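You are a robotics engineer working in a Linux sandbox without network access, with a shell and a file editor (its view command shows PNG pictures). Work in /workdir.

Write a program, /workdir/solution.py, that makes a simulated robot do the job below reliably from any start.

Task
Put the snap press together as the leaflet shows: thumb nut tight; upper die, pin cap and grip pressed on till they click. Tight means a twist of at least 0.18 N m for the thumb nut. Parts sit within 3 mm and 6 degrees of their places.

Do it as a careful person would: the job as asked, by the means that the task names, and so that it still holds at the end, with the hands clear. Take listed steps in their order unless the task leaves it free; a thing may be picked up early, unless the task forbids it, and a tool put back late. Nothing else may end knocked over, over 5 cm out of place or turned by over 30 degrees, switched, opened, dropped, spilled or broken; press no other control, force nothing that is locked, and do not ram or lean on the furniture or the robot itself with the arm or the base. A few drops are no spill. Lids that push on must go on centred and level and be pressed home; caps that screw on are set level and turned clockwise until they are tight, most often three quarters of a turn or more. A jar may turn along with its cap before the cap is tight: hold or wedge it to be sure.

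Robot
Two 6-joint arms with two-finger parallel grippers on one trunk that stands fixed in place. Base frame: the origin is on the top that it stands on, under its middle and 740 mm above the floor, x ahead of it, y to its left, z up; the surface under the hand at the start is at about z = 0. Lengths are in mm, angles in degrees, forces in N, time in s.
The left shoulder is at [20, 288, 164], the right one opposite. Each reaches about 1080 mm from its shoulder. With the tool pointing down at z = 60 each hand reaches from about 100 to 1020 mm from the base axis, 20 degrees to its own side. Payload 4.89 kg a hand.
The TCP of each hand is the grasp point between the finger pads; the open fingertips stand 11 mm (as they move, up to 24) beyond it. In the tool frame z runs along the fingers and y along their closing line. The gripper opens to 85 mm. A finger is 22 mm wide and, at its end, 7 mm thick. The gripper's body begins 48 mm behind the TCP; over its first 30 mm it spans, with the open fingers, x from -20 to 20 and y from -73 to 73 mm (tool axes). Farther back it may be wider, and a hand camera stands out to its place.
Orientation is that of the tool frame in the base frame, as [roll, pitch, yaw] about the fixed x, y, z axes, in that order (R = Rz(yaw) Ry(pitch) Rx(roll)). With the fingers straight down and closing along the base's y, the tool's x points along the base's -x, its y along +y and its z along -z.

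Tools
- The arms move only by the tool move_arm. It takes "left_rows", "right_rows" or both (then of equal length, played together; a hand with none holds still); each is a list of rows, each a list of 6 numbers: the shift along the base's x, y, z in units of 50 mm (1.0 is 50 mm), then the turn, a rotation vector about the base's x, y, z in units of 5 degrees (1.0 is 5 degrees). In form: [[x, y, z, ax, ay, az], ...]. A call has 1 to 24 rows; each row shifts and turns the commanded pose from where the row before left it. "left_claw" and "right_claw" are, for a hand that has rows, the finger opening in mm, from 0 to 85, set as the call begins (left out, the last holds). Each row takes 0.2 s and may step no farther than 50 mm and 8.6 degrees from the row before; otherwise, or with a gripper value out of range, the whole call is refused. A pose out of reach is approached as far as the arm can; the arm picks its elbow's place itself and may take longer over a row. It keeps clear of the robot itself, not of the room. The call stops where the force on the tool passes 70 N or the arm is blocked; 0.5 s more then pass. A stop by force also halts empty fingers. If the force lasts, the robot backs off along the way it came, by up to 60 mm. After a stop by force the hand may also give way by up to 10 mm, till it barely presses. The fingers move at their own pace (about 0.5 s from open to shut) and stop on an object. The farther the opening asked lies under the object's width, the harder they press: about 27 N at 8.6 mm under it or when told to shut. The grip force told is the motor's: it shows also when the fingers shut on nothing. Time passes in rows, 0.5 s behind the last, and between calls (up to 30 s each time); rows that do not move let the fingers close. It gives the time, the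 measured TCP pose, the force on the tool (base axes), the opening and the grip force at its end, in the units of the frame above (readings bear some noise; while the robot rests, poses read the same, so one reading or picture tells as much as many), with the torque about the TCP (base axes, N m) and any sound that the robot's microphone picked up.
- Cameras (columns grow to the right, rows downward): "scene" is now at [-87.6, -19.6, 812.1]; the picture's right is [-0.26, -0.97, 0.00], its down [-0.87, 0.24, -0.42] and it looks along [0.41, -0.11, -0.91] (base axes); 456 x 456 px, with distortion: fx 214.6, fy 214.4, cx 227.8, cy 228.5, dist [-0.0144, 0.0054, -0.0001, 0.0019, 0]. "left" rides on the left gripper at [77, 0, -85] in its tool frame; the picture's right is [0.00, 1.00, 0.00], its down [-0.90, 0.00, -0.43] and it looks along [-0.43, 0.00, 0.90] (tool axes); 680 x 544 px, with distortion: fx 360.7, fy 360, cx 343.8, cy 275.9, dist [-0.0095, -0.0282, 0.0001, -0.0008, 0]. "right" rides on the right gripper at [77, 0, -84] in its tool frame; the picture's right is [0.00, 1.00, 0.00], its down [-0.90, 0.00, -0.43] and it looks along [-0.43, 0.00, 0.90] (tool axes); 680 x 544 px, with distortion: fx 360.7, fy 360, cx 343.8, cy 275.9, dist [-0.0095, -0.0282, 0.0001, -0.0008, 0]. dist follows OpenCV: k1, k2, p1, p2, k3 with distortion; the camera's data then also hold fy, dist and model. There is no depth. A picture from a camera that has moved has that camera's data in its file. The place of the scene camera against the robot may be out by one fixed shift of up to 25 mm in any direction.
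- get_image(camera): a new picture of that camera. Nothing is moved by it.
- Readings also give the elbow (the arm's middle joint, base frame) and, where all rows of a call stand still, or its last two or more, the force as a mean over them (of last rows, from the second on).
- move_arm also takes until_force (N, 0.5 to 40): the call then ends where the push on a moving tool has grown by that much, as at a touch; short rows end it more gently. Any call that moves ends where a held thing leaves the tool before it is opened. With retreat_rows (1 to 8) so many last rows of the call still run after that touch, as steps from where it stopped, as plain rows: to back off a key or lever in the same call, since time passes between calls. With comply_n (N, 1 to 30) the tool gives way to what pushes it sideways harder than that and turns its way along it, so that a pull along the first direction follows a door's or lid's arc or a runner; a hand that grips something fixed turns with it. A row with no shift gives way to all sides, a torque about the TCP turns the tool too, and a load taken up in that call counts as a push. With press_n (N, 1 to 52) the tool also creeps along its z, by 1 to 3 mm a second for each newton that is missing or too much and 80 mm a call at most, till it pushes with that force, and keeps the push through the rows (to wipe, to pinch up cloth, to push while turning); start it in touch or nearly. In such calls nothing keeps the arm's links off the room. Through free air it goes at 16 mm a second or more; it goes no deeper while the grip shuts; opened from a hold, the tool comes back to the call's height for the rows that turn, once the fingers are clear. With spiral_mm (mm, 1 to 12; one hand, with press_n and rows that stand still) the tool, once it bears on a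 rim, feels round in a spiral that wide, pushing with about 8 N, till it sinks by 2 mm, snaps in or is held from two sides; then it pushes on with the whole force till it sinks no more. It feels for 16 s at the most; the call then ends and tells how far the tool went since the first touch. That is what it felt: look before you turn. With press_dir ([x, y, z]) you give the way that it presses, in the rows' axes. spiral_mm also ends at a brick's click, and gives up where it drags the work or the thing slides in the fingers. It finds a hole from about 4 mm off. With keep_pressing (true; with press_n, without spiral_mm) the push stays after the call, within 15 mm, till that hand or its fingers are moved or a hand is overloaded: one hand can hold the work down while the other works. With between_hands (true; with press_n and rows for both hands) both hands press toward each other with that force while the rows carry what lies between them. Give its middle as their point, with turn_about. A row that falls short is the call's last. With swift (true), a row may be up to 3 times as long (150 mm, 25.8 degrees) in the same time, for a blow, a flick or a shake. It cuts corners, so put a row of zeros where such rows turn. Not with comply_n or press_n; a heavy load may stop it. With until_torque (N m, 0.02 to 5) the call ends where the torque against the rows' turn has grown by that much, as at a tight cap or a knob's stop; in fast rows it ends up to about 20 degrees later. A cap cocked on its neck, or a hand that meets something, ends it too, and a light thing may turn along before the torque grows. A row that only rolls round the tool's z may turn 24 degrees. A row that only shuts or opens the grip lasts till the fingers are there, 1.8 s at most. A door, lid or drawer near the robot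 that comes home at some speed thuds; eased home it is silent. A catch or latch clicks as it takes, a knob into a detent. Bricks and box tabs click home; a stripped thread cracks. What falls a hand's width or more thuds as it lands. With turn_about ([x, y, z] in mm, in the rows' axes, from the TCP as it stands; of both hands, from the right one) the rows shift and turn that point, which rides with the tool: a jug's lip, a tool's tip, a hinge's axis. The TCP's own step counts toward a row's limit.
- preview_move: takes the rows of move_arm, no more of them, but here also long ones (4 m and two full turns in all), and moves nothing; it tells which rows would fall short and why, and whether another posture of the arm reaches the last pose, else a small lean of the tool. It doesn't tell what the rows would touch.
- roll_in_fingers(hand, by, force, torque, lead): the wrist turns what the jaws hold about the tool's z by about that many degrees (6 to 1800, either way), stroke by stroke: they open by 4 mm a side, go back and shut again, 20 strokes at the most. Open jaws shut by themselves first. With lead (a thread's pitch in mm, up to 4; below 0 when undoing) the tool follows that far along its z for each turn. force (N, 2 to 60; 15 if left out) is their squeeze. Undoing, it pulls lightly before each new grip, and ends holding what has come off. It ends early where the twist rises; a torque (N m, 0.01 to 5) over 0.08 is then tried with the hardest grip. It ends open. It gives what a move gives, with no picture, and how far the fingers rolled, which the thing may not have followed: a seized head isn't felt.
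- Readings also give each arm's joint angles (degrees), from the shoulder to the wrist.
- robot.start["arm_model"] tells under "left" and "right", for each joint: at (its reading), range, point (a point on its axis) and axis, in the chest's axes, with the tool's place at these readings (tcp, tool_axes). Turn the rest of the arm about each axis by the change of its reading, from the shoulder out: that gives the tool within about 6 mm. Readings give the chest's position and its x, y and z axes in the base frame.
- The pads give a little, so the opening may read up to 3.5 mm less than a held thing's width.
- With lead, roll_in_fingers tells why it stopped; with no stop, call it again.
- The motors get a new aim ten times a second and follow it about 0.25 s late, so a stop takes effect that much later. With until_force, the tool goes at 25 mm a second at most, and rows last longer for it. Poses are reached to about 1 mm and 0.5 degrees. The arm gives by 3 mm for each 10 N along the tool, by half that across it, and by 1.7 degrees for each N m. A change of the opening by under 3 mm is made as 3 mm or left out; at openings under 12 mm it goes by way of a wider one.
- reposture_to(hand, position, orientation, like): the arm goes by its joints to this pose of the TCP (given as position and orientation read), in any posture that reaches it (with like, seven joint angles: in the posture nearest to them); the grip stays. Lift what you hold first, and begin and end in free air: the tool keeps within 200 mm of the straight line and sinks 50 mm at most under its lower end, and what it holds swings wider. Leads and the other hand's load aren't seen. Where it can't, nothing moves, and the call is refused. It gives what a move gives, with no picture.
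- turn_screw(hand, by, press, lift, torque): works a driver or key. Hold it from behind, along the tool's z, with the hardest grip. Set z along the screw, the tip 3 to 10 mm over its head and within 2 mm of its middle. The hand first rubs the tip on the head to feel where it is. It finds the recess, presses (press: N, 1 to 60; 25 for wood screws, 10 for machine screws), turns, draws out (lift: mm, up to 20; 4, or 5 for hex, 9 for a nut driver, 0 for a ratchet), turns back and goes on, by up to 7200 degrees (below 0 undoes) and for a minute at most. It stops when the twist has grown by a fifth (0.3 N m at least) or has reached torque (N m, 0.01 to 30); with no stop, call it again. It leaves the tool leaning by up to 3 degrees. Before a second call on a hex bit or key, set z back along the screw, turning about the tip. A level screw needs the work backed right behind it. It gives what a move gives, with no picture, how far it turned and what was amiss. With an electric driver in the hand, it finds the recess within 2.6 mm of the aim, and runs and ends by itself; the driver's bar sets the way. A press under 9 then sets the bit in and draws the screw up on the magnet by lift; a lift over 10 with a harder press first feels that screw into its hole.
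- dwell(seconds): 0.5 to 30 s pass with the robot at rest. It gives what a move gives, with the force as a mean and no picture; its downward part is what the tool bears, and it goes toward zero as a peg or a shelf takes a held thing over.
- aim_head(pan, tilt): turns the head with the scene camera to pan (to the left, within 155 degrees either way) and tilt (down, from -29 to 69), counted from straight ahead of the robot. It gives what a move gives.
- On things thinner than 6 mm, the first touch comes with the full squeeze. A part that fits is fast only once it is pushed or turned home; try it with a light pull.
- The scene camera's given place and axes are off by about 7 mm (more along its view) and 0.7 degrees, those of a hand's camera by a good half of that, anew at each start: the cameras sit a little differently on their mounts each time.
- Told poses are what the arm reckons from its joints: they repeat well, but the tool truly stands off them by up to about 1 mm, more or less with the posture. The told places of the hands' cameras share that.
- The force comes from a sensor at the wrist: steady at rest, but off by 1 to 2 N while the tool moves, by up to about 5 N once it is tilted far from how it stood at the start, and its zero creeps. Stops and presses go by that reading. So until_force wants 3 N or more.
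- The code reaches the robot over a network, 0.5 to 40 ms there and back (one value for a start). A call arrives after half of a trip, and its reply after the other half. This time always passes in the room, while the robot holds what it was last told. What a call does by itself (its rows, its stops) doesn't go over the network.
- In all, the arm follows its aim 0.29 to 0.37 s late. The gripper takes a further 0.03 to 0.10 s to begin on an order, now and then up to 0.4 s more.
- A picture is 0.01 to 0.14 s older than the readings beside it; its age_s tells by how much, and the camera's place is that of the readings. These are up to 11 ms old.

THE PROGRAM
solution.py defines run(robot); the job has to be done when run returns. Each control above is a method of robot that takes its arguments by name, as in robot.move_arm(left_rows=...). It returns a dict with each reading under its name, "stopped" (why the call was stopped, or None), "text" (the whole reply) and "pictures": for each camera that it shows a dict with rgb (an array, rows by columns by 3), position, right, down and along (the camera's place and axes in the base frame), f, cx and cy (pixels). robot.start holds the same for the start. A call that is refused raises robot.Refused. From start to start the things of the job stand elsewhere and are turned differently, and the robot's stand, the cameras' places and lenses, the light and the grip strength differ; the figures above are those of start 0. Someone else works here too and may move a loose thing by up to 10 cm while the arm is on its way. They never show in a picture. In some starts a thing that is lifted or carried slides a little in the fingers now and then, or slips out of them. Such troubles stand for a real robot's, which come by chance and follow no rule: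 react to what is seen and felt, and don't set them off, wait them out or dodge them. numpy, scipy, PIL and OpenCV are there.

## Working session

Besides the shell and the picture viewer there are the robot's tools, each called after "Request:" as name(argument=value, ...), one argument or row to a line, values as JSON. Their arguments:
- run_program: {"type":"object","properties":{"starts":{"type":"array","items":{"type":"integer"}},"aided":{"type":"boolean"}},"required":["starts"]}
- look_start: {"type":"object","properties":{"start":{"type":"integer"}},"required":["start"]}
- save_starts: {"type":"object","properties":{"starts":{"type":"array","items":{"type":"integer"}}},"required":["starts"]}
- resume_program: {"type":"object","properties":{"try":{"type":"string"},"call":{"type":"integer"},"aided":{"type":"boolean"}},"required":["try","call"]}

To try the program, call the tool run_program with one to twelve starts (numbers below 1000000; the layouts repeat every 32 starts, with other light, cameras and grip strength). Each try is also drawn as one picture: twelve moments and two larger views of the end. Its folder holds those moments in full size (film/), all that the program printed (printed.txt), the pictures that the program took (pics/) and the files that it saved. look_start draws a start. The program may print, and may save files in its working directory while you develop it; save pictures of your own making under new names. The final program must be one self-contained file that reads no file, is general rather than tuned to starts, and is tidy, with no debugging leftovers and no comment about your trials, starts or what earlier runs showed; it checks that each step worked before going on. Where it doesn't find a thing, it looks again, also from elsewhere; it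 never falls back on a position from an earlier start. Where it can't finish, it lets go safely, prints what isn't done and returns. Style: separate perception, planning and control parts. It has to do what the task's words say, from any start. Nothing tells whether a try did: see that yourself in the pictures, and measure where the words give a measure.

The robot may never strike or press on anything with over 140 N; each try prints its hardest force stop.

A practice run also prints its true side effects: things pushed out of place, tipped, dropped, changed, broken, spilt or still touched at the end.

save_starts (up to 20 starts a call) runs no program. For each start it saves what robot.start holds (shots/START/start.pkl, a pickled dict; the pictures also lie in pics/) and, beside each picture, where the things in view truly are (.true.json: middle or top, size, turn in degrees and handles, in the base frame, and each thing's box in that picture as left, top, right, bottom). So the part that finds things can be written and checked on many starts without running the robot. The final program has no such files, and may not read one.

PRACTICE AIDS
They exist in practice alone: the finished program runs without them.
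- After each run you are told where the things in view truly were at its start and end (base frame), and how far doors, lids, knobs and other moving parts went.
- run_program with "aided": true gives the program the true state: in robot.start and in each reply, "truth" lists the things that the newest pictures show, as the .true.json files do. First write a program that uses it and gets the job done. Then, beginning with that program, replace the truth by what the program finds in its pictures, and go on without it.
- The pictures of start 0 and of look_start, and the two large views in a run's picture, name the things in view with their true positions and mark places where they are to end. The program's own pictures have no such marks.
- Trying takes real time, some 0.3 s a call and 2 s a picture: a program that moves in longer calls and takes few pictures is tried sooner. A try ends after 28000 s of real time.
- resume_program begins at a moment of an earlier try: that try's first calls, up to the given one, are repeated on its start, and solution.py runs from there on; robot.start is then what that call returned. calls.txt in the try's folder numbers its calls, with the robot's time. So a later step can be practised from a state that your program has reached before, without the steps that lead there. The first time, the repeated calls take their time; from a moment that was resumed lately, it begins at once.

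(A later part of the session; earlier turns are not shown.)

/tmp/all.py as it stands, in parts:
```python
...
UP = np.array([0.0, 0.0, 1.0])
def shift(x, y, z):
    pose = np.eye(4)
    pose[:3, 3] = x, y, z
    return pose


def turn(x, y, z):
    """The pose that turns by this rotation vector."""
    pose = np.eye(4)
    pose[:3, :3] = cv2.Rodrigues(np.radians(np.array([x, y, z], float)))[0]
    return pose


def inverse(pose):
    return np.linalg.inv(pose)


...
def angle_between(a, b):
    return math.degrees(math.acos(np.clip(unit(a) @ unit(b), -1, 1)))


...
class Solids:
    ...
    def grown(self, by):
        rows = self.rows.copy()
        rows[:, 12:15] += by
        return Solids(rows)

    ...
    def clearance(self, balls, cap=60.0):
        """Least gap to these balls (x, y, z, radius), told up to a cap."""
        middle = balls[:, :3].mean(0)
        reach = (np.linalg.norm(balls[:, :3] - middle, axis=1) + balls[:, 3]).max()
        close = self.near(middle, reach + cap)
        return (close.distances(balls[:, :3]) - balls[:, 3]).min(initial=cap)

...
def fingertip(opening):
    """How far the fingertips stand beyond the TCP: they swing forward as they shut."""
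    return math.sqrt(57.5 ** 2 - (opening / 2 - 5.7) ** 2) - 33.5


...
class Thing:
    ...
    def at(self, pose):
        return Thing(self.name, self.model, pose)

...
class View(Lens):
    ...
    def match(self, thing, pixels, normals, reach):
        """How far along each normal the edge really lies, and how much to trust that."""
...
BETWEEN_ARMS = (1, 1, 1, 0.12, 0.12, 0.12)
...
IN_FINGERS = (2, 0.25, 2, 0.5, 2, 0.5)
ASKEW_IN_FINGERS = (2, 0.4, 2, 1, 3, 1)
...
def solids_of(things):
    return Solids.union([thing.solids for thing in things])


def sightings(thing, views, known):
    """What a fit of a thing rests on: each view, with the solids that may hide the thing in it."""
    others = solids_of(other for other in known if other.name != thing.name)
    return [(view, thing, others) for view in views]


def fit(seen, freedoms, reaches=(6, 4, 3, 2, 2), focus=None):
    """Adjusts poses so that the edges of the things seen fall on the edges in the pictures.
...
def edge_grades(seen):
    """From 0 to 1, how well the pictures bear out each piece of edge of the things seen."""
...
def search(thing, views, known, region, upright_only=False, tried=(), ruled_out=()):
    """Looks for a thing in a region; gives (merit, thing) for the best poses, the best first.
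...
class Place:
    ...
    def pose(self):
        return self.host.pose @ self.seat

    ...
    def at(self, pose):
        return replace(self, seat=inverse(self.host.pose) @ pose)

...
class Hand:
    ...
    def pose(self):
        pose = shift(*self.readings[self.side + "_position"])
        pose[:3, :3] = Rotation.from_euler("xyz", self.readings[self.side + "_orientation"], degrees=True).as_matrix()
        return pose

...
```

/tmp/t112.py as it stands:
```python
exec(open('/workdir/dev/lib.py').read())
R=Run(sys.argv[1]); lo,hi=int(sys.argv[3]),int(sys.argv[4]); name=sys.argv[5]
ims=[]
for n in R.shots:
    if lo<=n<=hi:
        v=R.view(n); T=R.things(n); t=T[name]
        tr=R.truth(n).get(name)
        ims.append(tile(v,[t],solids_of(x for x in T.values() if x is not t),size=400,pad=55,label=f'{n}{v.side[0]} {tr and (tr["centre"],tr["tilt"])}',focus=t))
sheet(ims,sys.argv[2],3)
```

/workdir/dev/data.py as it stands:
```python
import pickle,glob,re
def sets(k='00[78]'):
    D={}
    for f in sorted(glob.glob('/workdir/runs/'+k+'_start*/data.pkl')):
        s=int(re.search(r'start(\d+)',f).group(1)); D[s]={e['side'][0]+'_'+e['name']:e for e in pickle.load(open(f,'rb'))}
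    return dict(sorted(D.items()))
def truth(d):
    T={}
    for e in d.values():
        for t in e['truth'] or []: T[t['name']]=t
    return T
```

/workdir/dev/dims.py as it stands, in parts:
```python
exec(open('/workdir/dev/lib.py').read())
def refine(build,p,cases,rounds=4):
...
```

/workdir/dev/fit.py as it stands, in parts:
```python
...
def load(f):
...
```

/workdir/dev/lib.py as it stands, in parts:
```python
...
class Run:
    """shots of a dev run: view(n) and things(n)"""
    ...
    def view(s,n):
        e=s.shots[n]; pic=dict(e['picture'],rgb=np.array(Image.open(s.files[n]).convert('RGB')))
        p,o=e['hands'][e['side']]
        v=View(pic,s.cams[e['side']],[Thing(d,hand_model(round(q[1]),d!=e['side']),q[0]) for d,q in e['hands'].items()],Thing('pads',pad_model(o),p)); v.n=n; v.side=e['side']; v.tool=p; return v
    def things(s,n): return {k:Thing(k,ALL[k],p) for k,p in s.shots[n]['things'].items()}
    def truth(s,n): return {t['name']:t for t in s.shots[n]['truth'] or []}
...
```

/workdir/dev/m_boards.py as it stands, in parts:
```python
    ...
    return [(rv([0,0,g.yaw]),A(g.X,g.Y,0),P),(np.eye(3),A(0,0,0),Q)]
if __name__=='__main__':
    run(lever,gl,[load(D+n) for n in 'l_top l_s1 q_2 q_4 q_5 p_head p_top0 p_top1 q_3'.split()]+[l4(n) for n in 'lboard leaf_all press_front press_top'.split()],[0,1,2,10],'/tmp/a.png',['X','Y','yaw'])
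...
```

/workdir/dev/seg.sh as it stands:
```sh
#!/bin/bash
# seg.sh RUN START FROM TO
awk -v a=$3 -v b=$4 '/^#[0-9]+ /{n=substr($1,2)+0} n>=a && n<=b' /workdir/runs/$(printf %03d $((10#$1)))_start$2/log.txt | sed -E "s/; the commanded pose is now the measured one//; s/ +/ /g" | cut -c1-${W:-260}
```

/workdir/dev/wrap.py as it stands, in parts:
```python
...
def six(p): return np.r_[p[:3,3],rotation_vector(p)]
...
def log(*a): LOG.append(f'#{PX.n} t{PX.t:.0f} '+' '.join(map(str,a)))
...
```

View /tmp/o.png

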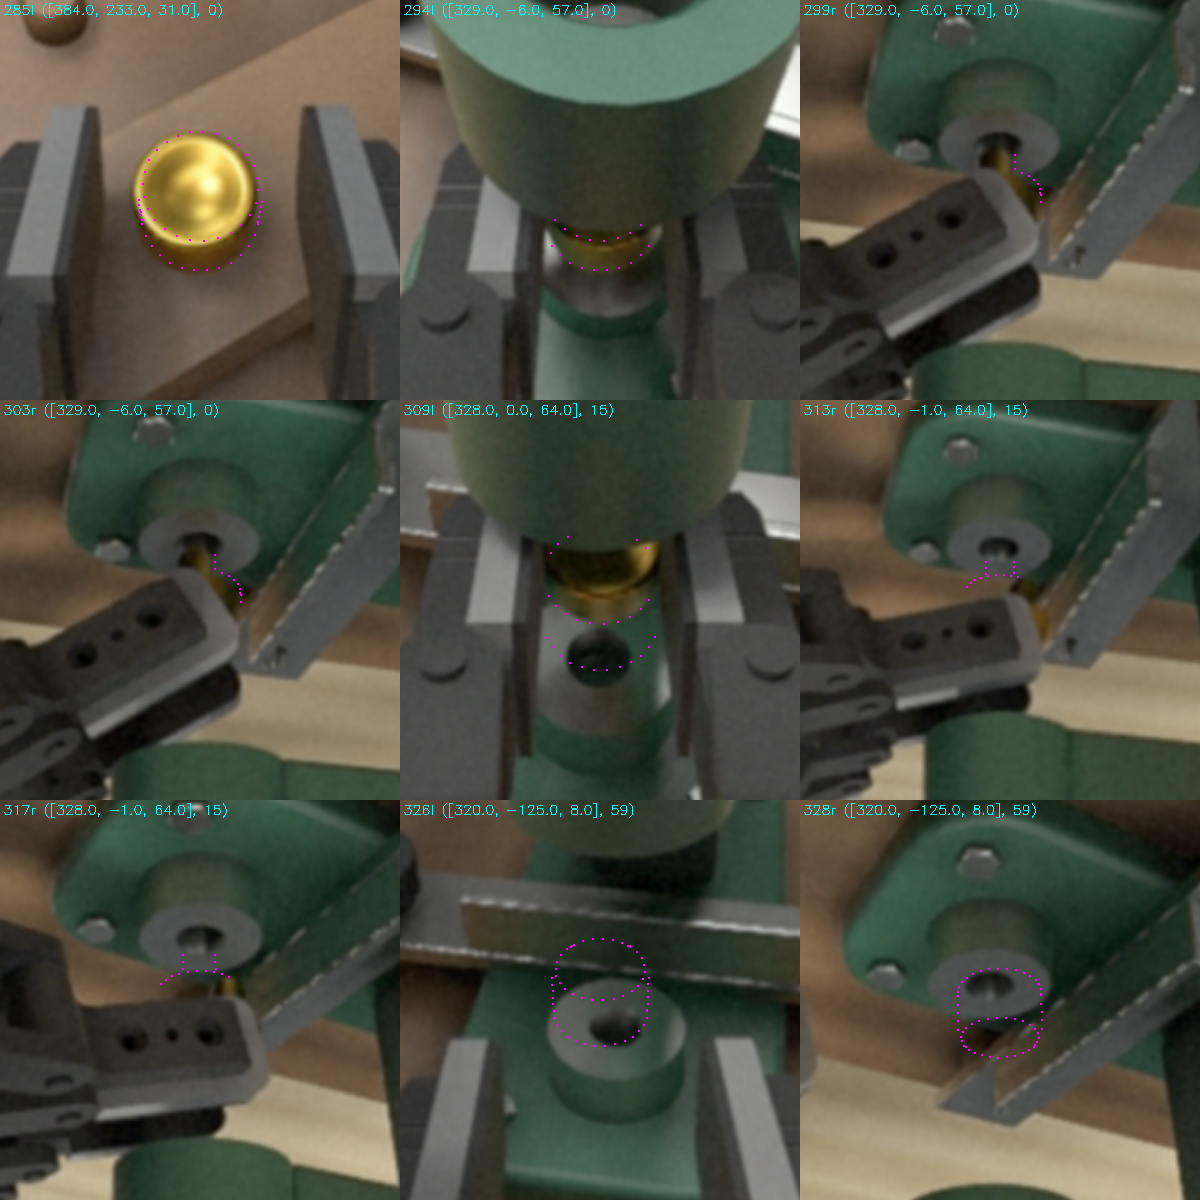

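```bash
cd /workdir; cat /tmp/t103.py | head -40; grep -l "slid(" /tmp/t*.py; cat > /tmp/t113.py <<'E'
import glob,re,numpy as np
f=lambda s:np.array([float(x) for x in s.split()])
n=0
for d in sorted(glob.glob('/workdir/runs/04[4-8]_*')):
    for l in open(d+'/log.txt'):
        m=re.match(r'#(\d+) t\d+\s+gauge ([\d.]+) (.*?) views (\d) d\[(.*?)\] r\[(.*?)\] slack.*\] ([a-z ]+) c\[(.*?)\] ax\[(.*?)\] err\[(.*?)\] tilt (\d+)',l)
        if not m: continue
        n+=1
        dd,r,err,ax=f(m[5]),f(m[6]),f(m[10]),f(m[9]); name=m[7]
        t=np.degrees(np.arccos(np.clip(ax[2],-1,1))); tt=float(m[11]); te=min(abs(t-tt),abs(180-t-tt))
        if np.linalg.norm(dd)>3.5 or np.linalg.norm(r)>6 or np.linalg.norm(err)>3.2 or float(m[2])<.36:
            print(d[-12:],m[1],name,m[2],m[3],'v',m[4],'d %.1f r %.0f'%(np.linalg.norm(dd),np.linalg.norm(r)),'err %.1f tilt err %.0f'%(np.linalg.norm(err),te))
print(n)
E
python3 /tmp/t113.py
```

```text
import glob,re,os
for d in sorted(glob.glob('/workdir/runs/04[0457]_*')):
    L=open(d+'/log.txt').read().splitlines(); plan=None; out=[]
    g=sorted(float(x) for x in re.findall(r' g(\d+\.\d)',' '.join(L)) if float(x)>15); g=g[len(g)//2] if g else 0
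    for i,l in enumerate(L):
        if '  plan ' in l and 'none' not in l: plan=l.split('plan ')[1]
        if 'picked upper die op' in l: out.append('   UD '+plan+' '+l.split()[6])
        if 'TROUBLE' in l and 'slipped' in l: out.append('   SLIP '+l[:40]+' '+str(re.findall(r"@ (\[.*?\])",l)[0][16:70])+' after '+plan)
    if any('SLIP' in o for o in out): print(os.path.basename(d),int(d.split('start')[1])%32,'g',g); print('\n'.join(out))
    else: print(os.path.basename(d),'g',g,[o[6:] for o in out if 'seat' in o])
/tmp/t63.py
044_start102 91 edge guide 0.67 h0 t20 camdn v 3 d 2.0 r 0 err 7.9 tilt err 1
044_start102 594 press lever 0.65 h-81 t1 camup v 3 d 0.6 r 0 err 28.2 tilt err 65
044_start103 116 edge guide 0.59 h0 t30 camdn v 3 d 1.3 r 1 err 7.7 tilt err 0
044_start103 654 press lever 0.59 h-18 t0 camup v 3 d 0.9 r 1 err 28.9 tilt err 65
044_start107 184 edge guide 0.63 h179 t30 camdn v 3 d 1.1 r 0 err 8.2 tilt err 0
044_start107 701 press lever 0.58 h45 t0 camdn v 3 d 1.0 r 0 err 28.7 tilt err 65
044_start108 94 edge guide 0.68 h78 t1 camdn v 3 d 2.5 r 1 err 8.6 tilt err 1
044_start108 593 press lever 0.62 h-90 t0 camup v 3 d 1.4 r 1 err 26.5 tilt err 64
044_start109 116 edge guide 0.64 h0 t30 camdn v 3 d 2.7 r 1 err 8.0 tilt err 0
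044_start109 640 press lever 0.58 h-18 t0 camup v 3 d 1.0 r 1 err 27.6 tilt err 65
044_start114 92 edge guide 0.68 h0 t30 camdn v 3 d 1.6 r 0 err 8.2 tilt err 0
044_start114 318 lower die 0.41 h110 t60 camup v 3 d 9.7 r 16 err 9.5 tilt err 16
044_start114 651 press lever 0.67 h0 t0 camup v 3 d 0.3 r 0 err 28.2 tilt err 65
044_start117 91 edge guide 0.65 h-0 t30 camdn v 3 d 1.7 r 0 err 7.6 tilt err 0
044_start119 90 edge guide 0.60 h-180 t30 camdn v 3 d 1.4 r 1 err 7.8 tilt err 0
044_start119 475 return spring 0.54 h130 t80 camup v 3 d 3.7 r 11 err 2.1 tilt err 2
044_start119 705 press lever 0.59 h121 t1 camdn v 3 d 1.4 r 0 err 27.5 tilt err 65
044_start124 121 edge guide 0.67 h0 t30 camdn v 3 d 4.4 r 3 err 7.6 tilt err 3
044_start124 673 press lever 0.61 h180 t0 camup v 3 d 0.4 r 0 err 28.5 tilt err 65
044_start127 92 edge guide 0.60 h-180 t30 camdn v 3 d 1.8 r 1 err 7.9 tilt err 0
044_start127 624 press lever 0.52 h112 t1 camdn v 3 d 1.5 r 1 err 27.1 tilt err 65
045_start128 232 edge guide 0.62 h180 t30 camdn v 3 d 1.8 r 1 err 8.2 tilt err 0
045_start131 188 edge guide 0.66 h0 t30 camdn v 3 d 3.4 r 1 err 8.3 tilt err 0
045_start131 688 press lever 0.60 h-90 t0 camup v 3 d 1.2 r 0 err 27.0 tilt err 65
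045_start131 741 pivot pin 0.56 h22 t43 camdn v 3 d 2.3 r 1 err 3.4 tilt err 1
045_start132 94 edge guide 0.64 h180 t30 camdn v 3 d 2.8 r 1 err 7.5 tilt err 1
045_start132 345 lower die 0.48 h130 t60 camup v 3 d 6.2 r 0 err 1.0 tilt err 2
045_start132 690 press lever 0.63 h45 t0 camdn v 3 d 0.2 r 0 err 27.3 tilt err 65
045_start136 95 edge guide 0.68 h1 t30 camdn v 3 d 1.6 r 0 err 7.4 tilt err 0
045_start136 625 press lever 0.64 h91 t1 camdn v 3 d 0.9 r 0 err 28.8 tilt err 66
045_start136 726 pin cap 0.60 h-163 t54 camdn v 3 d 2.9 r 2 err 3.7 tilt err 0
045_start137 85 edge guide 0.64 h-0 t30 camdn v 3 d 2.5 r 1 err 8.9 tilt err 0
045_start137 658 press lever 0.56 h134 t0 camdn v 3 d 0.9 r 0 err 26.8 tilt err 65
045_start138 88 edge guide 0.64 h-0 t30 camdn v 3 d 2.6 r 1 err 9.1 tilt err 0
045_start138 673 press lever 0.65 h-111 t1 camup v 3 d 1.1 r 1 err 28.1 tilt err 64
045_start138 760 pivot pin 0.52 h23 t56 camdn v 3 d 3.1 r 1 err 3.5 tilt err 0
045_start142 92 edge guide 0.61 h-0 t30 camdn v 3 d 2.4 r 1 err 7.7 tilt err 0
045_start142 586 press lever 0.59 h109 t0 camdn v 3 d 0.6 r 0 err 26.2 tilt err 65
045_start145 92 edge guide 0.63 h-0 t30 camdn v 3 d 2.3 r 0 err 7.7 tilt err 0
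045_start145 621 press lever 0.58 h-63 t0 camup v 3 d 0.6 r 0 err 28.8 tilt err 65
045_start157 91 edge guide 0.62 h1 t30 camdn v 3 d 2.0 r 0 err 8.6 tilt err 0
045_start157 638 press lever 0.64 h0 t0 camup v 3 d 0.7 r 0 err 27.2 tilt err 65
045_start158 92 edge guide 0.67 h180 t30 camdn v 3 d 1.6 r 1 err 8.2 tilt err 1
045_start158 606 press lever 0.64 h135 t0 camdn v 3 d 0.7 r 1 err 27.9 tilt err 65
047_start193 92 edge guide 0.61 h0 t30 camdn v 3 d 2.1 r 1 err 7.2 tilt err 0
047_start193 610 press lever 0.61 h-162 t0 camup v 3 d 1.1 r 1 err 27.0 tilt err 65
047_start197 90 edge guide 0.67 h0 t30 camdn v 3 d 2.3 r 0 err 9.1 tilt err 0
047_start197 618 press lever 0.66 h-53 t0 camup v 3 d 0.3 r 0 err 26.8 tilt err 65
047_start207 92 edge guide 0.69 h-0 t29 camdn v 3 d 2.8 r 0 err 8.0 tilt err 1
047_start207 710 press lever 0.63 h64 t0 camdn v 3 d 1.0 r 0 err 28.5 tilt err 65
047_start208 90 edge guide 0.69 h0 t31 camdn v 3 d 2.8 r 1 err 8.1 tilt err 0
047_start208 766 press lever 0.60 h-109 t1 camup v 3 d 1.1 r 1 err 27.8 tilt err 65
047_start208 927 lever grip 0.42 h-126 t17 camdn v 3 d 2.3 r 2 err 4.0 tilt err 3
047_start208 961 lever grip 0.43 h-130 t16 camdn v 3 d 3.0 r 5 err 4.5 tilt err 3
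047_start208 976 lever grip 0.42 h-147 t12 camdn v 3 d 1.0 r 2 err 5.5 tilt err 6
047_start211 93 edge guide 0.71 h0 t30 camdn v 3 d 2.0 r 3 err 8.5 tilt err 2
047_start211 810 press lever 0.67 h112 t1 camdn v 3 d 0.8 r 0 err 28.5 tilt err 65
047_start211 862 pivot pin 0.60 h33 t57 camdn v 3 d 4.0 r 6 err 2.2 tilt err 0
047_start212 87 edge guide 0.56 h1 t29 camdn v 3 d 0.6 r 1 err 6.8 tilt err 0
047_start212 401 return spring 0.45 h149 t21 camup v 3 d 3.0 r 12 err 2.0 tilt err 10
047_start212 417 return spring 0.48 h141 t8 camup v 3 d 2.2 r 12 err 1.6 tilt err 1
047_start212 435 return spring 0.42 h153 t20 camup v 3 d 2.0 r 12 err 2.0 tilt err 10
047_start212 457 return spring 0.46 h144 t7 camup v 3 d 2.0 r 11 err 1.5 tilt err 2
047_start212 475 return spring 0.45 h155 t19 camup v 3 d 1.5 r 11 err 1.5 tilt err 9
047_start212 491 return spring 0.48 h150 t8 camup v 3 d 2.1 r 12 err 0.9 tilt err 1
047_start212 698 press lever 0.54 h-0 t0 camup v 3 d 1.9 r 1 err 28.2 tilt err 65
047_start213 87 edge guide 0.65 h0 t30 camdn v 3 d 2.2 r 0 err 6.9 tilt err 0
047_start213 689 press lever 0.53 h-135 t0 camup v 3 d 1.2 r 1 err 28.8 tilt err 65
047_start213 737 pivot pin 0.65 h-0 t45 camdn v 3 d 3.6 r 7 err 0.8 tilt err 1
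047_start213 803 pin cap 0.58 h-144 t64 camdn v 3 d 3.3 r 2 err 3.5 tilt err 0
047_start213 867 lever grip 0.63 h164 t27 camdn v 3 d 4.1 r 0 err 2.3 tilt err 0
047_start214 95 edge guide 0.55 h-0 t30 camdn v 3 d 2.6 r 2 err 8.3 tilt err 0
047_start214 767 press lever 0.53 h90 t0 camdn v 3 d 11.0 r 0 err 29.3 tilt err 65
047_start214 781 press lever 0.57 h0 t0 camup v 3 d 0.4 r 1 err 28.9 tilt err 65
047_start214 828 pivot pin 0.35 h37 t63 camdn v 3 d 2.8 r 2 err 3.4 tilt err 1
047_start216 93 edge guide 0.68 h-0 t30 camdn v 3 d 0.6 r 0 err 8.2 tilt err 0
047_start216 616 press lever 0.61 h-153 t0 camup v 3 d 0.5 r 0 err 27.9 tilt err 65
047_start217 131 edge guide 0.22 h-0 t25 camup v 3 d 0.0 r 0 err 3.4 tilt err 4
047_start217 145 edge guide 0.20 h0 t25 camup v 3 d 0.0 r 0 err 2.1 tilt err 6
047_start217 210 edge guide 0.18 h2 t30 camdn v 3 d 0.0 r 0 err 9.3 tilt err 6
048_start218 92 edge guide 0.61 h0 t31 camdn v 3 d 2.7 r 1 err 7.9 tilt err 0
048_start218 303 lower die 0.42 h110 t60 camup v 3 d 8.4 r 15 err 9.6 tilt err 16
048_start218 317 lower die 0.27 h100 t75 camup v 3 d 0.0 r 0 err 8.8 tilt err 15
048_start218 698 press lever 0.59 h90 t0 camdn v 3 d 1.0 r 1 err 27.6 tilt err 65
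048_start218 899 lever grip 0.42 h-130 t15 camdn v 3 d 3.6 r 1 err 1.0 tilt err 0
048_start219 91 edge guide 0.68 h0 t30 camdn v 3 d 2.1 r 0 err 7.8 tilt err 0
048_start224 466 edge guide 0.62 h180 t10 camup v 3 d 3.4 r 1 err 9.1 tilt err 0
048_start224 517 thumb nut 0.53 h-21 t15 camup v 3 d 8.8 r 16 err 8.2 tilt err 14
048_start224 532 thumb nut 0.68 h9 t31 camup v 3 d 7.1 r 15 err 1.8 tilt err 1
048_start224 856 return spring 0.54 h-160 t80 camup v 3 d 5.2 r 1 err 1.3 tilt err 0
048_start224 1110 press lever 0.60 h90 t0 camdn v 3 d 0.8 r 1 err 28.2 tilt err 65
048_start224 1161 pivot pin 0.58 h0 t45 camdn v 3 d 3.6 r 3 err 2.2 tilt err 1
048_start225 90 edge guide 0.67 h0 t30 camdn v 3 d 2.2 r 1 err 8.4 tilt err 0
048_start225 412 return spring 0.60 h120 t80 camup v 3 d 0.9 r 6 err 1.2 tilt err 4
048_start225 624 press lever 0.63 h-134 t0 camup v 3 d 0.4 r 0 err 26.9 tilt err 65
048_start226 91 edge guide 0.66 h-0 t30 camdn v 3 d 1.9 r 0 err 7.8 tilt err 0
048_start226 533 ram 0.60 h177 t0 camup v 3 d 3.7 r 0 err 1.4 tilt err 0
048_start226 672 press lever 0.57 h-180 t1 camup v 3 d 1.3 r 0 err 28.2 tilt err 65
048_start226 719 pivot pin 0.62 h10 t46 camdn v 3 d 3.5 r 0 err 2.7 tilt err 0
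048_start227 188 edge guide 0.64 h0 t30 camdn v 3 d 0.8 r 1 err 8.1 tilt err 0
048_start227 786 press lever 0.66 h-0 t0 camdn v 3 d 0.2 r 0 err 28.7 tilt err 65
048_start228 91 edge guide 0.53 h180 t30 camdn v 3 d 3.5 r 1 err 9.1 tilt err 1
048_start228 589 press lever 0.52 h-90 t1 camup v 3 d 2.0 r 3 err 28.2 tilt err 67
048_start237 92 edge guide 0.62 h0 t30 camdn v 3 d 2.0 r 1 err 8.0 tilt err 0
048_start237 641 press lever 0.60 h90 t0 camdn v 3 d 0.4 r 0 err 28.9 tilt err 65
048_start237 695 press lever 0.55 h-18 t1 camup v 3 d 0.4 r 2 err 29.2 tilt err 67
048_start242 93 edge guide 0.52 h1 t30 camdn v 3 d 2.3 r 1 err 7.9 tilt err 0
048_start242 304 lower die 0.35 h110 t60 camup v 3 d 1.9 r 1 err 2.0 tilt err 2
048_start242 780 press lever 0.52 h27 t0 camdn v 3 d 1.5 r 1 err 27.0 tilt err 65
048_start249 94 edge guide 0.64 h0 t30 camdn v 3 d 4.6 r 1 err 7.9 tilt err 1
048_start249 316 lower die 0.44 h110 t60 camup v 3 d 8.0 r 6 err 11.8 tilt err 7
048_start249 653 press lever 0.64 h-34 t0 camup v 3 d 11.3 r 3 err 28.4 tilt err 68
048_start249 703 pivot pin 0.57 h33 t57 camdn v 3 d 3.9 r 4 err 3.4 tilt err 2
442
```

```bash
cd /workdir; cat > /tmp/t114.py <<'E'
exec(open('/workdir/dev/lib.py').read())
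def events():
    for d in sorted(glob.glob('/workdir/runs/04[4-8]_*')):
        L=open(d+'/log.txt').read().splitlines()
        for k,l in enumerate(L):
            m=re.match(r'#(\d+) t\d+\s+gauge ([\d.]+) (.*?) views (\d) .*\] ([a-z ]+) c\[',l)
            if m:
                s=re.search(r'slid search \d+s \[(.*)\]',L[k-1])
                yield os.path.basename(d),int(m[1]),int(m[4]),m[5],(np.array(s[1].split(),float) if s else None)
def setup(R,n,nv,name):
    ns=[k for k in R.shots if k<=n][-nv:]; V=[R.view(k) for k in ns]; T=R.things(ns[-1]); e=R.shots[ns[-1]]
    side=[d for d,x in e['load'].items() if x==name][0]; p,o=e['hands'][side]
    known=list(T.values()); press=T['press']
    fit(sightings(press,V,known),[(press,(3,3,.7,.1,.1,1.5))]+[(v,BETWEEN_ARMS) for v in V[1:]],(10,6,4,3,2))
    tr=[R.truth(k).get(name) for k in ns]; tr=[t for t in tr if t][-1]
    return V,T,known,p@shift(0,0,fingertip(o)-8),tr
if __name__=='__main__':
  runs={}
  for run,n,nv,name,s in events():
    if s is None or run.endswith('217'): continue
    if np.linalg.norm(s[:3])<3.5 and np.linalg.norm(s[3:])<5: continue
    if run not in runs: runs={run:Run(run)}
    V,T,known,pinch,tr=setup(runs[run],n,nv,name); thing=T[name]
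    count=len(edge_grades(sightings(thing,V,known)))+5
    others=solids_of(o for o in known if o is not thing)
    def tried(x,z,a,sp):
        g=thing.at(pinch@shift(x,0,z)@turn(0,a,0)@inverse(pinch)@thing.pose); seen=sightings(g,V,known); fit(seen,[(g,sp,pinch)],(8,6,4,3,2))
        gr=np.array(edge_grades(seen)); sunk=-others.grown(-2).clearance(g.balls,0)
        return .25+(gr-.25).sum()/max(count,len(gr))-.03*sunk,g,len(gr),(gr-.25).sum(),[round(float(np.sum(np.array(edge_grades([q]))-.25)),1) for q in seen]
    b=tried(0,0,0,IN_FINGERS); a=max((tried(*q) for q in itertools.product((-6,0,6),(-6,0,6),(-16,-8,0,8,16),[ASKEW_IN_FINGERS])),key=lambda r:r[0])
    def er(g): 
        t=angle_between(g.pose[:3,2],UP); return '%.1f/%.0f'%(np.linalg.norm(g.centre-tr['centre']),min(abs(t-tr['tilt']),abs(180-t-tr['tilt'])))
    print(run,n,name,'count',count,'| base %.2f n%d s%.1f'%(b[0],b[2],b[3]),b[4],er(b[1]),'| alt %.2f n%d s%.1f'%(a[0],a[2],a[3]),a[4],er(a[1]),'| log',s,flush=True)
E
OMP_NUM_THREADS=1 python3 /tmp/t114.py
```

```text
047_start208 961 lever grip count 272 | base 0.46 n265 s58.5 [40.8, 16.1, 1.5] 2.2/3 | alt 0.50 n263 s66.7 [40.9, 17.3, 8.4] 2.4/4 | log [-0.38 -0.18 -0.9   0.33 -5.4  -0.86]
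047_start212 401 return spring count 117 | base 0.40 n106 s17.8 [8.0, 5.1, 4.7] 1.3/0 | alt 0.46 n110 s24.5 [13.4, 6.3, 4.8] 2.2/12 | log [-0.25 -0.   -1.23  0.01 12.73  0.  ]
047_start212 417 return spring count 118 | base 0.38 n119 s15.3 [3.3, 6.6, 5.4] 1.4/6 | alt 0.49 n117 s28.3 [10.2, 12.1, 5.9] 1.6/0 | log [  0.61   0.34   0.45  -0.59 -11.54  -0.09]
047_start212 435 return spring count 112 | base 0.39 n106 s15.9 [1.9, 9.9, 4.1] 0.9/0 | alt 0.45 n112 s22.0 [11.7, 5.2, 5.1] 2.2/11 | log [-0.98 -0.32  0.08  0.21 12.74 -0.03]
047_start212 457 return spring count 123 | base 0.37 n120 s14.3 [4.3, 4.2, 5.9] 1.3/9 | alt 0.46 n119 s25.8 [9.5, 10.6, 5.8] 1.3/1 | log [  0.94   0.32   0.05  -0.43 -11.28  -0.05]
047_start212 475 return spring count 113 | base 0.39 n107 s16.1 [5.4, 5.0, 5.7] 1.0/1 | alt 0.48 n114 s25.8 [11.3, 8.8, 5.7] 1.9/10 | log [-1.04 -0.26 -0.24  0.05 11.87 -0.05]
047_start212 491 return spring count 124 | base 0.41 n122 s19.7 [6.9, 5.4, 7.4] 1.0/9 | alt 0.48 n117 s27.9 [11.9, 10.1, 5.9] 0.8/0 | log [  0.91  -0.24   0.45   0.47 -11.79   0.06]
047_start213 737 pivot pin count 223 | base 0.49 n227 s53.8 [17.1, 11.6, 25.0] 2.5/2 | alt 0.63 n207 s85.7 [8.9, 36.3, 40.5] 0.8/2 | log [-3.27 -0.15  0.87 -1.73  6.65 -1.51]
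047_start213 867 lever grip count 265 | base 0.40 n253 s40.8 [-1.3, 10.9, 31.3] 0.6/1 | alt 0.50 n262 s65.6 [14.6, 40.1, 10.9] 1.9/1 | log [-3.5  -0.33  1.87 -0.54  1.12 -0.9 ]
047_start214 767 press lever count 313 | base 0.24 n303 s-2.1 [4.0, -11.1, 4.9] 27.2/65 | alt 0.42 n321 s54.5 [22.0, 14.5, 18.1] 28.9/63 | log [-0.72  0.21  9.05  0.03 -1.8  -0.03]
048_start218 303 lower die count 47 | base 0.33 n36 s4.0 [3.7, 0.5, -0.2] 1.7/1 | alt 0.41 n57 s9.4 [7.1, 1.2, 1.1] 2.0/17 | log [ -6.02   0.2   -0.07  -0.04 -15.43  -0.15]
048_start224 517 thumb nut count 141 | base 0.37 n138 s17.4 [16.2, -0.7, 1.9] 0.3/2 | alt 0.51 n141 s37.0 [26.0, -2.4, 13.5] 8.6/14 | log [ -6.03  -0.6    6.75   0.32 -15.8    0.43]
048_start224 532 thumb nut count 155 | base 0.42 n151 s26.8 [23.3, -3.4, 6.9] 9.7/14 | alt 0.57 n147 s49.6 [27.9, -1.4, 23.1] 4.8/2 | log [ 2.68 -0.16 -6.66 -0.05 14.17  0.11]
048_start225 412 return spring count 102 | base 0.50 n98 s25.7 [6.3, 12.9, 6.5] 1.5/2 | alt 0.62 n101 s37.7 [14.2, 13.9, 9.6] 1.2/2 | log [ 0.04 -0.49  0.09  0.03 -6.44  0.27]
048_start249 94 edge guide count 386 | base 0.38 n378 s50.1 [12.4, 27.8, 9.9] 9.8/0 | alt 0.64 n384 s149.1 [29.8, 60.7, 58.6] 7.8/0 | log [-2.91  0.91 -3.04 -0.58 -0.62 -0.1 ]
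048_start249 316 lower die count 33 | base 0.28 n33 s1.0 [2.4, -1.4, 0.0] 2.3/1 | alt 0.47 n26 s7.2 [5.3, 0.0, 1.9] 11.9/6 | log [ 4.46  0.05 -7.41 -0.02  6.41 -0.05]
048_start249 653 press lever count 313 | base 0.24 n310 s-3.4 [3.7, -6.9, -0.2] 25.8/67 | alt 0.45 n321 s63.4 [22.4, 15.2, 25.7] 27.4/63 | log [ 0.08 -0.6   9.1   0.07 -5.13  0.03]
```

```bash
cd /workdir; OMP_NUM_THREADS=1 python3 /tmp/t112.py 048_start224 /tmp/o.png 497 533 "thumb nut"; W=260 dev/seg.sh 048 224 488 545
```

```text
#491 t962 follow 0.63 d[ 1.18 -0.01 0.5 ] thumb nut c[216.58 120.21 7.39] ax[-0. 0. 1.] err[ 0.58 0.21 -0.61] tilt 0
#496 t968 follow 0.48 d[ 0.15 -0.21 0.37] thumb nut c[216.74 120. 7.76] ax[-0. 0. 1.] err[ 0.74 -0. -0.24] tilt 0
#502 t976 picked thumb nut opening 27.9 cpu 0s
#502 t976 == state picked thumb nut
#517 t998 press [0.09, 0.55, 0.66] [ 332.65 -119.35 0.11 -0.03 0.03 -0.09] [330.0, -120.0, 98.0]
#517 t998 slid search 2s [ -6.03 -0.6 6.75 0.32 -15.8 0.43]
#517 t998 gauge 0.53 h-21 t15 camup views 3 d[-6.83 -0.81 5.42] r[ 0.39 -15.55 0.5 ] slack [0. 0. 0.] [-0.94 -0.65 0.77] [-0.95 -0.17 0.03] thumb nut c[ 256.83 -110.55 54.43] ax[ 0.25 -0.1 0.96] err[-4.17 2.45 -6.57] tilt 2 | host [0. 0. 0.]
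#532 t1018 press [0.56, 0.58, 0.68] [ 329.88 -119.93 -0.99 -0.03 0.05 -0.17] [330.0, -120.0, 98.0]
#532 t1018 slid search 2s [ 2.68 -0.16 -6.66 -0.05 14.17 0.11]
#532 t1018 gauge 0.68 h9 t31 camup views 3 d[ 5.57 -0.19 -4.43] r[-0.13 15.34 0.09] slack [0. 0. 0.] [-3. -0.42 1.81] [-1.72 -1.96 1.85] thumb nut c[ 265.15 -113.69 67.46] ax[-0.26 -0.05 0.96] err[-0.85 0.31 -1.54] tilt 15 | host [0. 0. 0.]
```

View /tmp/o.png

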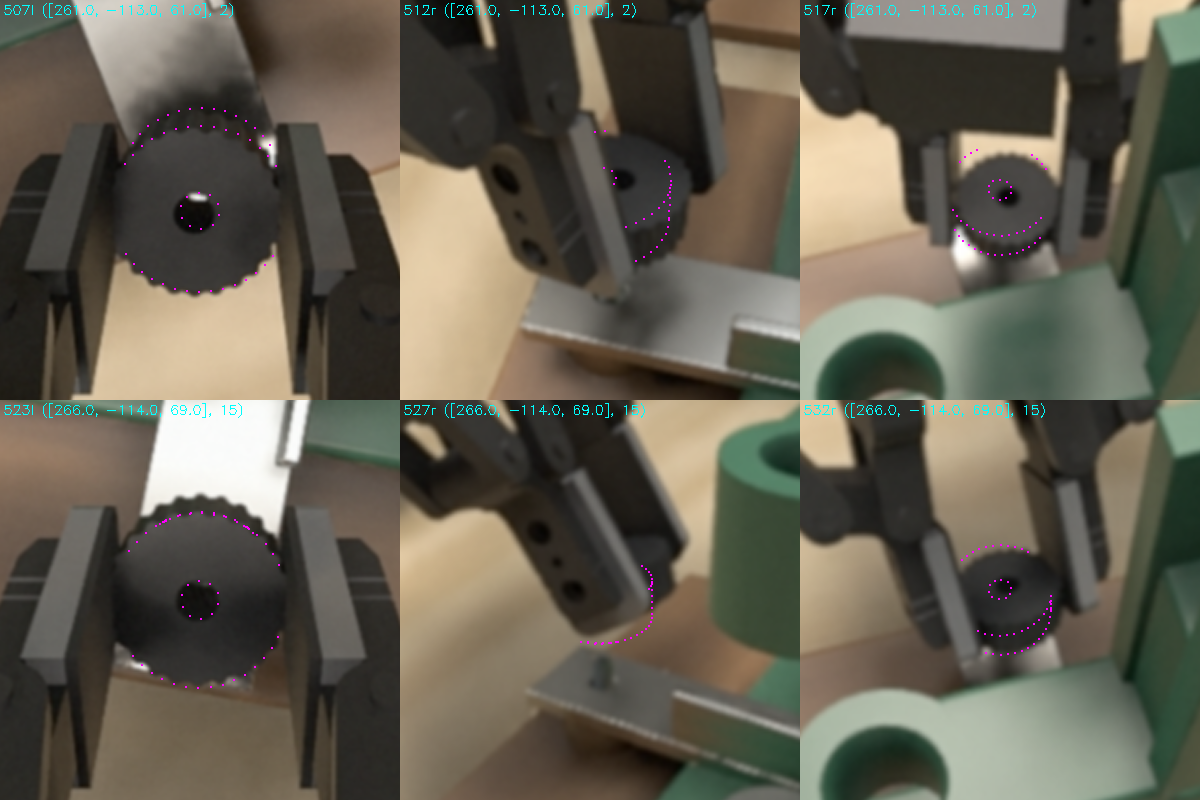

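```bash
cd /workdir; cat > /tmp/t115.py <<'E'
exec(open('/tmp/t114.py').read().split("if __name__")[0])
part=int(sys.argv[1])
out=[]; runs={}
E=[e for e in events() if not e[0].endswith('217') and (e[4] is not None)]
print(len(E))
for run,n,nv,name,s in E[part::2]:
    if run not in runs: runs={run:Run(run)}
    V,T,known,pinch,tr=setup(runs[run],n,nv,name); thing=T[name]
    count=len(edge_grades(sightings(thing,V,known)))+5
    others=solids_of(o for o in known if o is not thing)
    def tried(x,z,a,sp,slack):
        g=thing.at(pinch@shift(x,0,z)@turn(0,a,0)@inverse(pinch)@thing.pose); W=[copy.copy(v) for v in V]; seen=sightings(g,W,known)
        fit(seen,[(g,sp,pinch)]+[(v,BETWEEN_ARMS) for v in W[1:] if slack],(8,6,4,3,2))
        gr=np.array(edge_grades(seen)); sunk=-others.grown(-2).clearance(g.balls,0)
        return dict(n=len(gr),s=(gr-.25).sum(),sunk=sunk,pose=g.pose,centre=g.centre,move=six(inverse(pinch)@g.pose@inverse(thing.pose)@pinch))
    r=dict(run=run,n=n,name=name,count=count,truth=tr,log=s)
    for slack in (0,1):
        t0=time.process_time()
        r['base',slack]=tried(0,0,0,IN_FINGERS,slack)
        r['alts',slack]=[tried(*q,slack) for q in itertools.product((-6,0,6),(-6,0,6),(-16,-8,0,8,16),[ASKEW_IN_FINGERS])]
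        r['t',slack]=time.process_time()-t0
    out.append(r)
pickle.dump(out,open(f'/tmp/slid{part}.pkl','wb'))
E
export OMP_NUM_THREADS=1; (python3 /tmp/t115.py 0 > /tmp/s0.txt 2>&1 &  sleep 3; python3 /tmp/t115.py 1 > /tmp/s1.txt 2>&1; wait); cat /tmp/s0.txt /tmp/s1.txt
```

```text
163
163
```

```bash
cd /workdir; cat > /tmp/t116.py <<'E'
exec(open('/workdir/dev/lib.py').read())
D=pickle.load(open('/tmp/slid0.pkl','rb'))+pickle.load(open('/tmp/slid1.pkl','rb'))
print(np.mean([r['t',0] for r in D]),np.mean([r['t',1] for r in D]))
def grade(r,q): return .25+q['s']/max(r['count'],q['n'])-.03*q['sunk']
def err(r,q):
    t=angle_between(q['pose'][:3,2],UP); tt=r['truth']['tilt']
    if r['name'] in('edge guide','press lever'): return 0,0
    return np.linalg.norm(q['centre']-r['truth']['centre']),min(abs(t-tt),abs(180-t-tt))
for r in sorted(D,key=lambda r:(r['name'],r['run'])):
    line=[];show=False
    for sl in (0,1):
        b=r['base',sl]; a=max(r['alts',sl],key=lambda q:grade(r,q))
        gb,ga=grade(r,b),grade(r,a); far=np.linalg.norm((a['move']-b['move'])[:3]),np.linalg.norm((a['move']-b['move'])[3:])
        line.append('base %.2f e%.1f/%.0f alt %.2f e%.1f/%.0f gain %3.0f far %.1f/%.0f'%(gb,*err(r,b),ga,*err(r,a),(ga-gb)*r['count'],*far))
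        show|= gb<.55 and ga>max(gb,.3)+.05
    if show: print(r['run'][:3]+'/'+r['run'][9:],r['n'],r['name'][-9:],r['count'],'|',' || '.join(line))
E
python3 /tmp/t116.py
```

```text
1.3832534742269929 1.4130517892760737
045/131 188 dge guide 356 | base 0.40 e0.0/0 alt 0.64 e0.0/0 gain  84 far 2.2/2 || base 0.53 e0.0/0 alt 0.64 e0.0/0 gain  42 far 1.9/1
045/138 88 dge guide 390 | base 0.50 e0.0/0 alt 0.62 e0.0/0 gain  47 far 0.9/1 || base 0.52 e0.0/0 alt 0.63 e0.0/0 gain  42 far 2.0/1
047/211 93 dge guide 445 | base 0.49 e0.0/0 alt 0.60 e0.0/0 gain  48 far 2.4/1 || base 0.42 e0.0/0 alt 0.54 e0.0/0 gain  55 far 3.1/1
047/214 95 dge guide 432 | base 0.41 e0.0/0 alt 0.47 e0.0/0 gain  25 far 1.0/1 || base 0.38 e0.0/0 alt 0.41 e0.0/0 gain  10 far 0.6/1
048/228 91 dge guide 440 | base 0.38 e0.0/0 alt 0.53 e0.0/0 gain  66 far 1.8/1 || base 0.39 e0.0/0 alt 0.40 e0.0/0 gain   1 far 1.4/2
048/237 92 dge guide 434 | base 0.50 e0.0/0 alt 0.62 e0.0/0 gain  51 far 1.2/1 || base 0.47 e0.0/0 alt 0.50 e0.0/0 gain  11 far 1.3/2
048/249 94 dge guide 386 | base 0.38 e0.0/0 alt 0.64 e0.0/0 gain  99 far 1.8/2 || base 0.52 e0.0/0 alt 0.63 e0.0/0 gain  43 far 0.4/1
044/103 827 ever grip 286 | base 0.47 e1.5/4 alt 0.56 e1.7/1 gain  28 far 0.7/5 || base 0.48 e1.5/4 alt 0.60 e1.3/0 gain  33 far 0.7/4
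047/208 927 ever grip 263 | base 0.41 e4.2/3 alt 0.48 e2.7/4 gain  18 far 1.7/2 || base 0.44 e3.9/2 alt 0.58 e2.6/0 gain  35 far 1.9/2
047/208 976 ever grip 280 | base 0.39 e5.9/5 alt 0.44 e2.6/4 gain  14 far 3.8/1 || base 0.43 e5.6/5 alt 0.61 e2.9/0 gain  50 far 3.6/5
047/212 862 ever grip 250 | base 0.49 e2.0/1 alt 0.52 e2.1/0 gain   8 far 1.3/2 || base 0.46 e1.8/0 alt 0.58 e2.7/1 gain  30 far 1.8/1
047/213 867 ever grip 265 | base 0.40 e0.6/1 alt 0.50 e1.9/1 gain  25 far 1.9/1 || base 0.59 e1.6/1 alt 0.61 e1.7/1 gain   4 far 0.3/0
048/218 914 ever grip 259 | base 0.41 e1.2/0 alt 0.41 e2.0/2 gain   0 far 1.6/3 || base 0.44 e1.2/0 alt 0.52 e2.0/1 gain  20 far 1.3/1
048/218 899 ever grip 262 | base 0.41 e1.9/0 alt 0.43 e3.5/2 gain   5 far 5.3/1 || base 0.36 e3.1/0 alt 0.51 e1.6/1 gain  38 far 4.1/1
048/228 831 ever grip 266 | base 0.36 e0.6/2 alt 0.45 e1.1/3 gain  23 far 0.8/2 || base 0.50 e1.3/1 alt 0.50 e1.3/0 gain  -0 far 0.6/0
048/249 817 ever grip 229 | base 0.55 e1.4/2 alt 0.62 e2.2/1 gain  17 far 0.9/1 || base 0.61 e1.0/0 alt 0.67 e2.8/0 gain  15 far 1.9/1
044/107 413 lower die 39 | base 0.54 e0.5/1 alt 0.57 e0.9/4 gain   1 far 1.2/5 || base 0.53 e0.5/1 alt 0.59 e1.0/5 gain   2 far 1.2/5
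048/218 303 lower die 47 | base 0.33 e1.7/1 alt 0.41 e2.0/17 gain   4 far 1.0/17 || base 0.32 e1.6/0 alt 0.40 e9.6/15 gain   3 far 6.2/15
048/218 317 lower die 63 | base 0.29 e8.4/15 alt 0.34 e3.5/3 gain   3 far 8.5/17 || base 0.28 e8.4/15 alt 0.35 e7.7/0 gain   4 far 3.9/15
048/249 316 lower die 33 | base 0.28 e2.3/1 alt 0.47 e11.9/6 gain   6 far 10.0/6 || base 0.37 e1.3/0 alt 0.52 e11.4/15 gain   5 far 10.6/15
044/124 775 pin cap 183 | base 0.45 e0.3/1 alt 0.58 e1.9/3 gain  24 far 2.0/3 || base 0.54 e0.2/0 alt 0.56 e1.5/2 gain   4 far 1.6/2
047/211 1020 pin cap 184 | base 0.53 e1.6/1 alt 0.56 e1.9/0 gain   5 far 0.4/1 || base 0.51 e1.2/1 alt 0.56 e1.5/2 gain  10 far 0.8/1
047/213 803 pin cap 203 | base 0.44 e0.7/1 alt 0.57 e3.4/1 gain  27 far 3.5/2 || base 0.46 e0.6/1 alt 0.58 e3.5/0 gain  25 far 3.2/2
048/218 801 pin cap 181 | base 0.49 e0.7/0 alt 0.59 e1.9/1 gain  19 far 1.4/1 || base 0.57 e0.6/1 alt 0.60 e2.1/1 gain   5 far 1.6/1
048/226 769 pin cap 198 | base 0.48 e1.5/0 alt 0.54 e2.8/1 gain  12 far 2.2/2 || base 0.50 e1.7/0 alt 0.52 e2.3/1 gain   4 far 2.0/1
048/227 917 pin cap 195 | base 0.50 e2.3/0 alt 0.59 e3.1/0 gain  18 far 1.5/0 || base 0.54 e2.3/0 alt 0.61 e2.9/1 gain  13 far 2.2/1
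048/228 686 pin cap 191 | base 0.35 e1.6/0 alt 0.49 e2.7/1 gain  27 far 2.5/2 || base 0.43 e2.5/1 alt 0.46 e2.9/1 gain   4 far 4.1/1
048/242 877 pin cap 196 | base 0.44 e1.0/1 alt 0.49 e1.8/2 gain  11 far 0.9/1 || base 0.44 e0.7/2 alt 0.49 e1.5/2 gain  11 far 1.1/1
044/107 752 pivot pin 211 | base 0.41 e2.5/1 alt 0.41 e2.7/1 gain   1 far 0.2/0 || base 0.44 e2.2/0 alt 0.54 e1.1/0 gain  19 far 0.4/3
045/131 741 pivot pin 227 | base 0.46 e3.2/1 alt 0.54 e3.4/1 gain  18 far 0.7/1 || base 0.55 e1.8/0 alt 0.57 e3.6/1 gain   4 far 2.3/1
045/137 713 pivot pin 209 | base 0.44 e2.3/1 alt 0.52 e1.9/2 gain  17 far 1.6/1 || base 0.55 e1.3/1 alt 0.56 e1.3/1 gain   2 far 0.2/1
045/145 673 pivot pin 209 | base 0.53 e1.4/0 alt 0.59 e1.5/1 gain  12 far 0.8/1 || base 0.57 e0.9/1 alt 0.59 e0.5/0 gain   4 far 0.2/1
045/158 660 pivot pin 232 | base 0.49 e2.4/0 alt 0.55 e2.7/0 gain  13 far 0.5/0 || base 0.54 e1.1/0 alt 0.55 e1.1/0 gain   1 far 0.2/1
047/211 969 pivot pin 220 | base 0.54 e2.7/2 alt 0.60 e2.9/0 gain  12 far 0.8/1 || base 0.55 e2.3/1 alt 0.59 e3.1/0 gain   9 far 1.0/1
047/213 737 pivot pin 223 | base 0.49 e2.5/2 alt 0.63 e0.8/2 gain  33 far 0.4/4 || base 0.50 e3.0/3 alt 0.63 e0.9/2 gain  30 far 0.3/5
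048/224 1161 pivot pin 220 | base 0.50 e2.4/1 alt 0.57 e2.3/0 gain  16 far 0.8/2 || base 0.49 e2.1/1 alt 0.60 e1.5/0 gain  24 far 0.7/3
048/237 744 pivot pin 228 | base 0.42 e2.4/1 alt 0.48 e2.7/1 gain  13 far 1.0/1 || base 0.45 e1.6/1 alt 0.54 e1.3/0 gain  19 far 0.8/2
047/214 767 ess lever 313 | base 0.24 e0.0/0 alt 0.42 e0.0/0 gain  55 far 7.8/2 || base 0.25 e0.0/0 alt 0.42 e0.0/0 gain  53 far 7.4/2
048/249 653 ess lever 313 | base 0.24 e0.0/0 alt 0.45 e0.0/0 gain  65 far 7.5/5 || base 0.27 e0.0/0 alt 0.46 e0.0/0 gain  59 far 7.7/5
047/193 412 rn spring 109 | base 0.41 e1.3/0 alt 0.41 e1.5/1 gain   1 far 0.4/1 || base 0.45 e1.2/1 alt 0.51 e1.3/1 gain   6 far 0.4/2
047/208 549 rn spring 72 | base 0.51 e1.9/2 alt 0.53 e2.8/9 gain   1 far 1.9/11 || base 0.46 e1.7/3 alt 0.57 e2.6/2 gain   8 far 1.8/1
047/212 401 rn spring 117 | base 0.40 e1.3/0 alt 0.46 e2.2/12 gain   7 far 1.1/12 || base 0.46 e0.6/0 alt 0.46 e0.7/1 gain   1 far 0.6/2
047/212 435 rn spring 112 | base 0.39 e0.9/0 alt 0.45 e2.2/11 gain   6 far 0.9/13 || base 0.37 e0.9/0 alt 0.43 e2.2/11 gain   6 far 0.7/13
047/212 475 rn spring 113 | base 0.39 e1.0/1 alt 0.48 e1.9/10 gain   9 far 1.0/12 || base 0.40 e1.2/1 alt 0.46 e1.9/6 gain   7 far 0.4/8
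047/212 417 rn spring 118 | base 0.38 e1.4/6 alt 0.49 e1.6/0 gain  13 far 1.5/6 || base 0.40 e0.6/10 alt 0.50 e1.3/2 gain  11 far 2.0/12
047/212 457 rn spring 123 | base 0.37 e1.3/9 alt 0.46 e1.3/1 gain  11 far 1.9/9 || base 0.36 e1.1/10 alt 0.49 e1.2/2 gain  16 far 2.0/12
047/212 491 rn spring 124 | base 0.41 e1.0/9 alt 0.48 e0.8/0 gain   8 far 1.7/9 || base 0.40 e1.0/9 alt 0.48 e0.8/0 gain  11 far 1.7/10
047/216 429 rn spring 106 | base 0.45 e1.3/1 alt 0.45 e1.3/1 gain   0 far 0.1/0 || base 0.42 e1.3/1 alt 0.49 e1.0/5 gain   8 far 0.4/4
048/225 412 rn spring 102 | base 0.50 e1.5/2 alt 0.62 e1.2/2 gain  12 far 0.6/5 || base 0.51 e1.4/3 alt 0.60 e0.8/4 gain  10 far 0.9/7
048/226 483 rn spring 109 | base 0.39 e1.8/1 alt 0.46 e1.0/5 gain   8 far 1.2/5 || base 0.41 e1.8/0 alt 0.47 e1.9/5 gain   7 far 0.5/5
048/227 596 rn spring 109 | base 0.52 e0.9/0 alt 0.53 e0.8/3 gain   0 far 0.3/3 || base 0.47 e1.0/0 alt 0.54 e0.8/3 gain   8 far 0.4/3
048/224 517 thumb nut 141 | base 0.37 e0.3/2 alt 0.51 e8.6/14 gain  20 far 8.6/16 || base 0.61 e1.7/2 alt 0.65 e2.1/1 gain   6 far 0.4/3
048/224 532 thumb nut 155 | base 0.42 e9.7/14 alt 0.57 e4.8/2 gain  23 far 5.2/12 || base 0.40 e8.7/14 alt 0.66 e2.5/1 gain  40 far 6.5/16
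048/237 141 thumb nut 160 | base 0.42 e0.6/3 alt 0.49 e0.5/3 gain  12 far 0.6/0 || base 0.53 e0.5/3 alt 0.55 e0.6/2 gain   3 far 0.3/1
044/109 581 upper die 127 | base 0.50 e0.3/0 alt 0.52 e0.3/3 gain   3 far 0.4/4 || base 0.51 e0.3/0 alt 0.58 e0.8/2 gain   8 far 0.5/4
044/127 558 upper die 141 | base 0.36 e1.2/0 alt 0.43 e1.8/1 gain   9 far 2.2/3 || base 0.36 e1.1/0 alt 0.42 e1.2/2 gain   8 far 0.4/3
045/137 590 upper die 132 | base 0.45 e1.3/1 alt 0.52 e1.2/2 gain   9 far 0.5/3 || base 0.45 e0.9/0 alt 0.52 e1.6/2 gain   9 far 0.5/4
047/208 702 upper die 122 | base 0.44 e1.5/1 alt 0.46 e1.1/2 gain   3 far 0.7/4 || base 0.43 e1.2/1 alt 0.51 e1.1/1 gain  10 far 0.4/4
047/214 705 upper die 144 | base 0.37 e1.1/2 alt 0.41 e2.0/4 gain   5 far 1.4/6 || base 0.38 e1.0/1 alt 0.44 e1.4/2 gain   9 far 0.5/4
048/242 716 upper die 124 | base 0.37 e1.5/1 alt 0.41 e1.4/2 gain   5 far 0.4/3 || base 0.38 e1.1/0 alt 0.44 e1.2/2 gain   7 far 0.3/3
```

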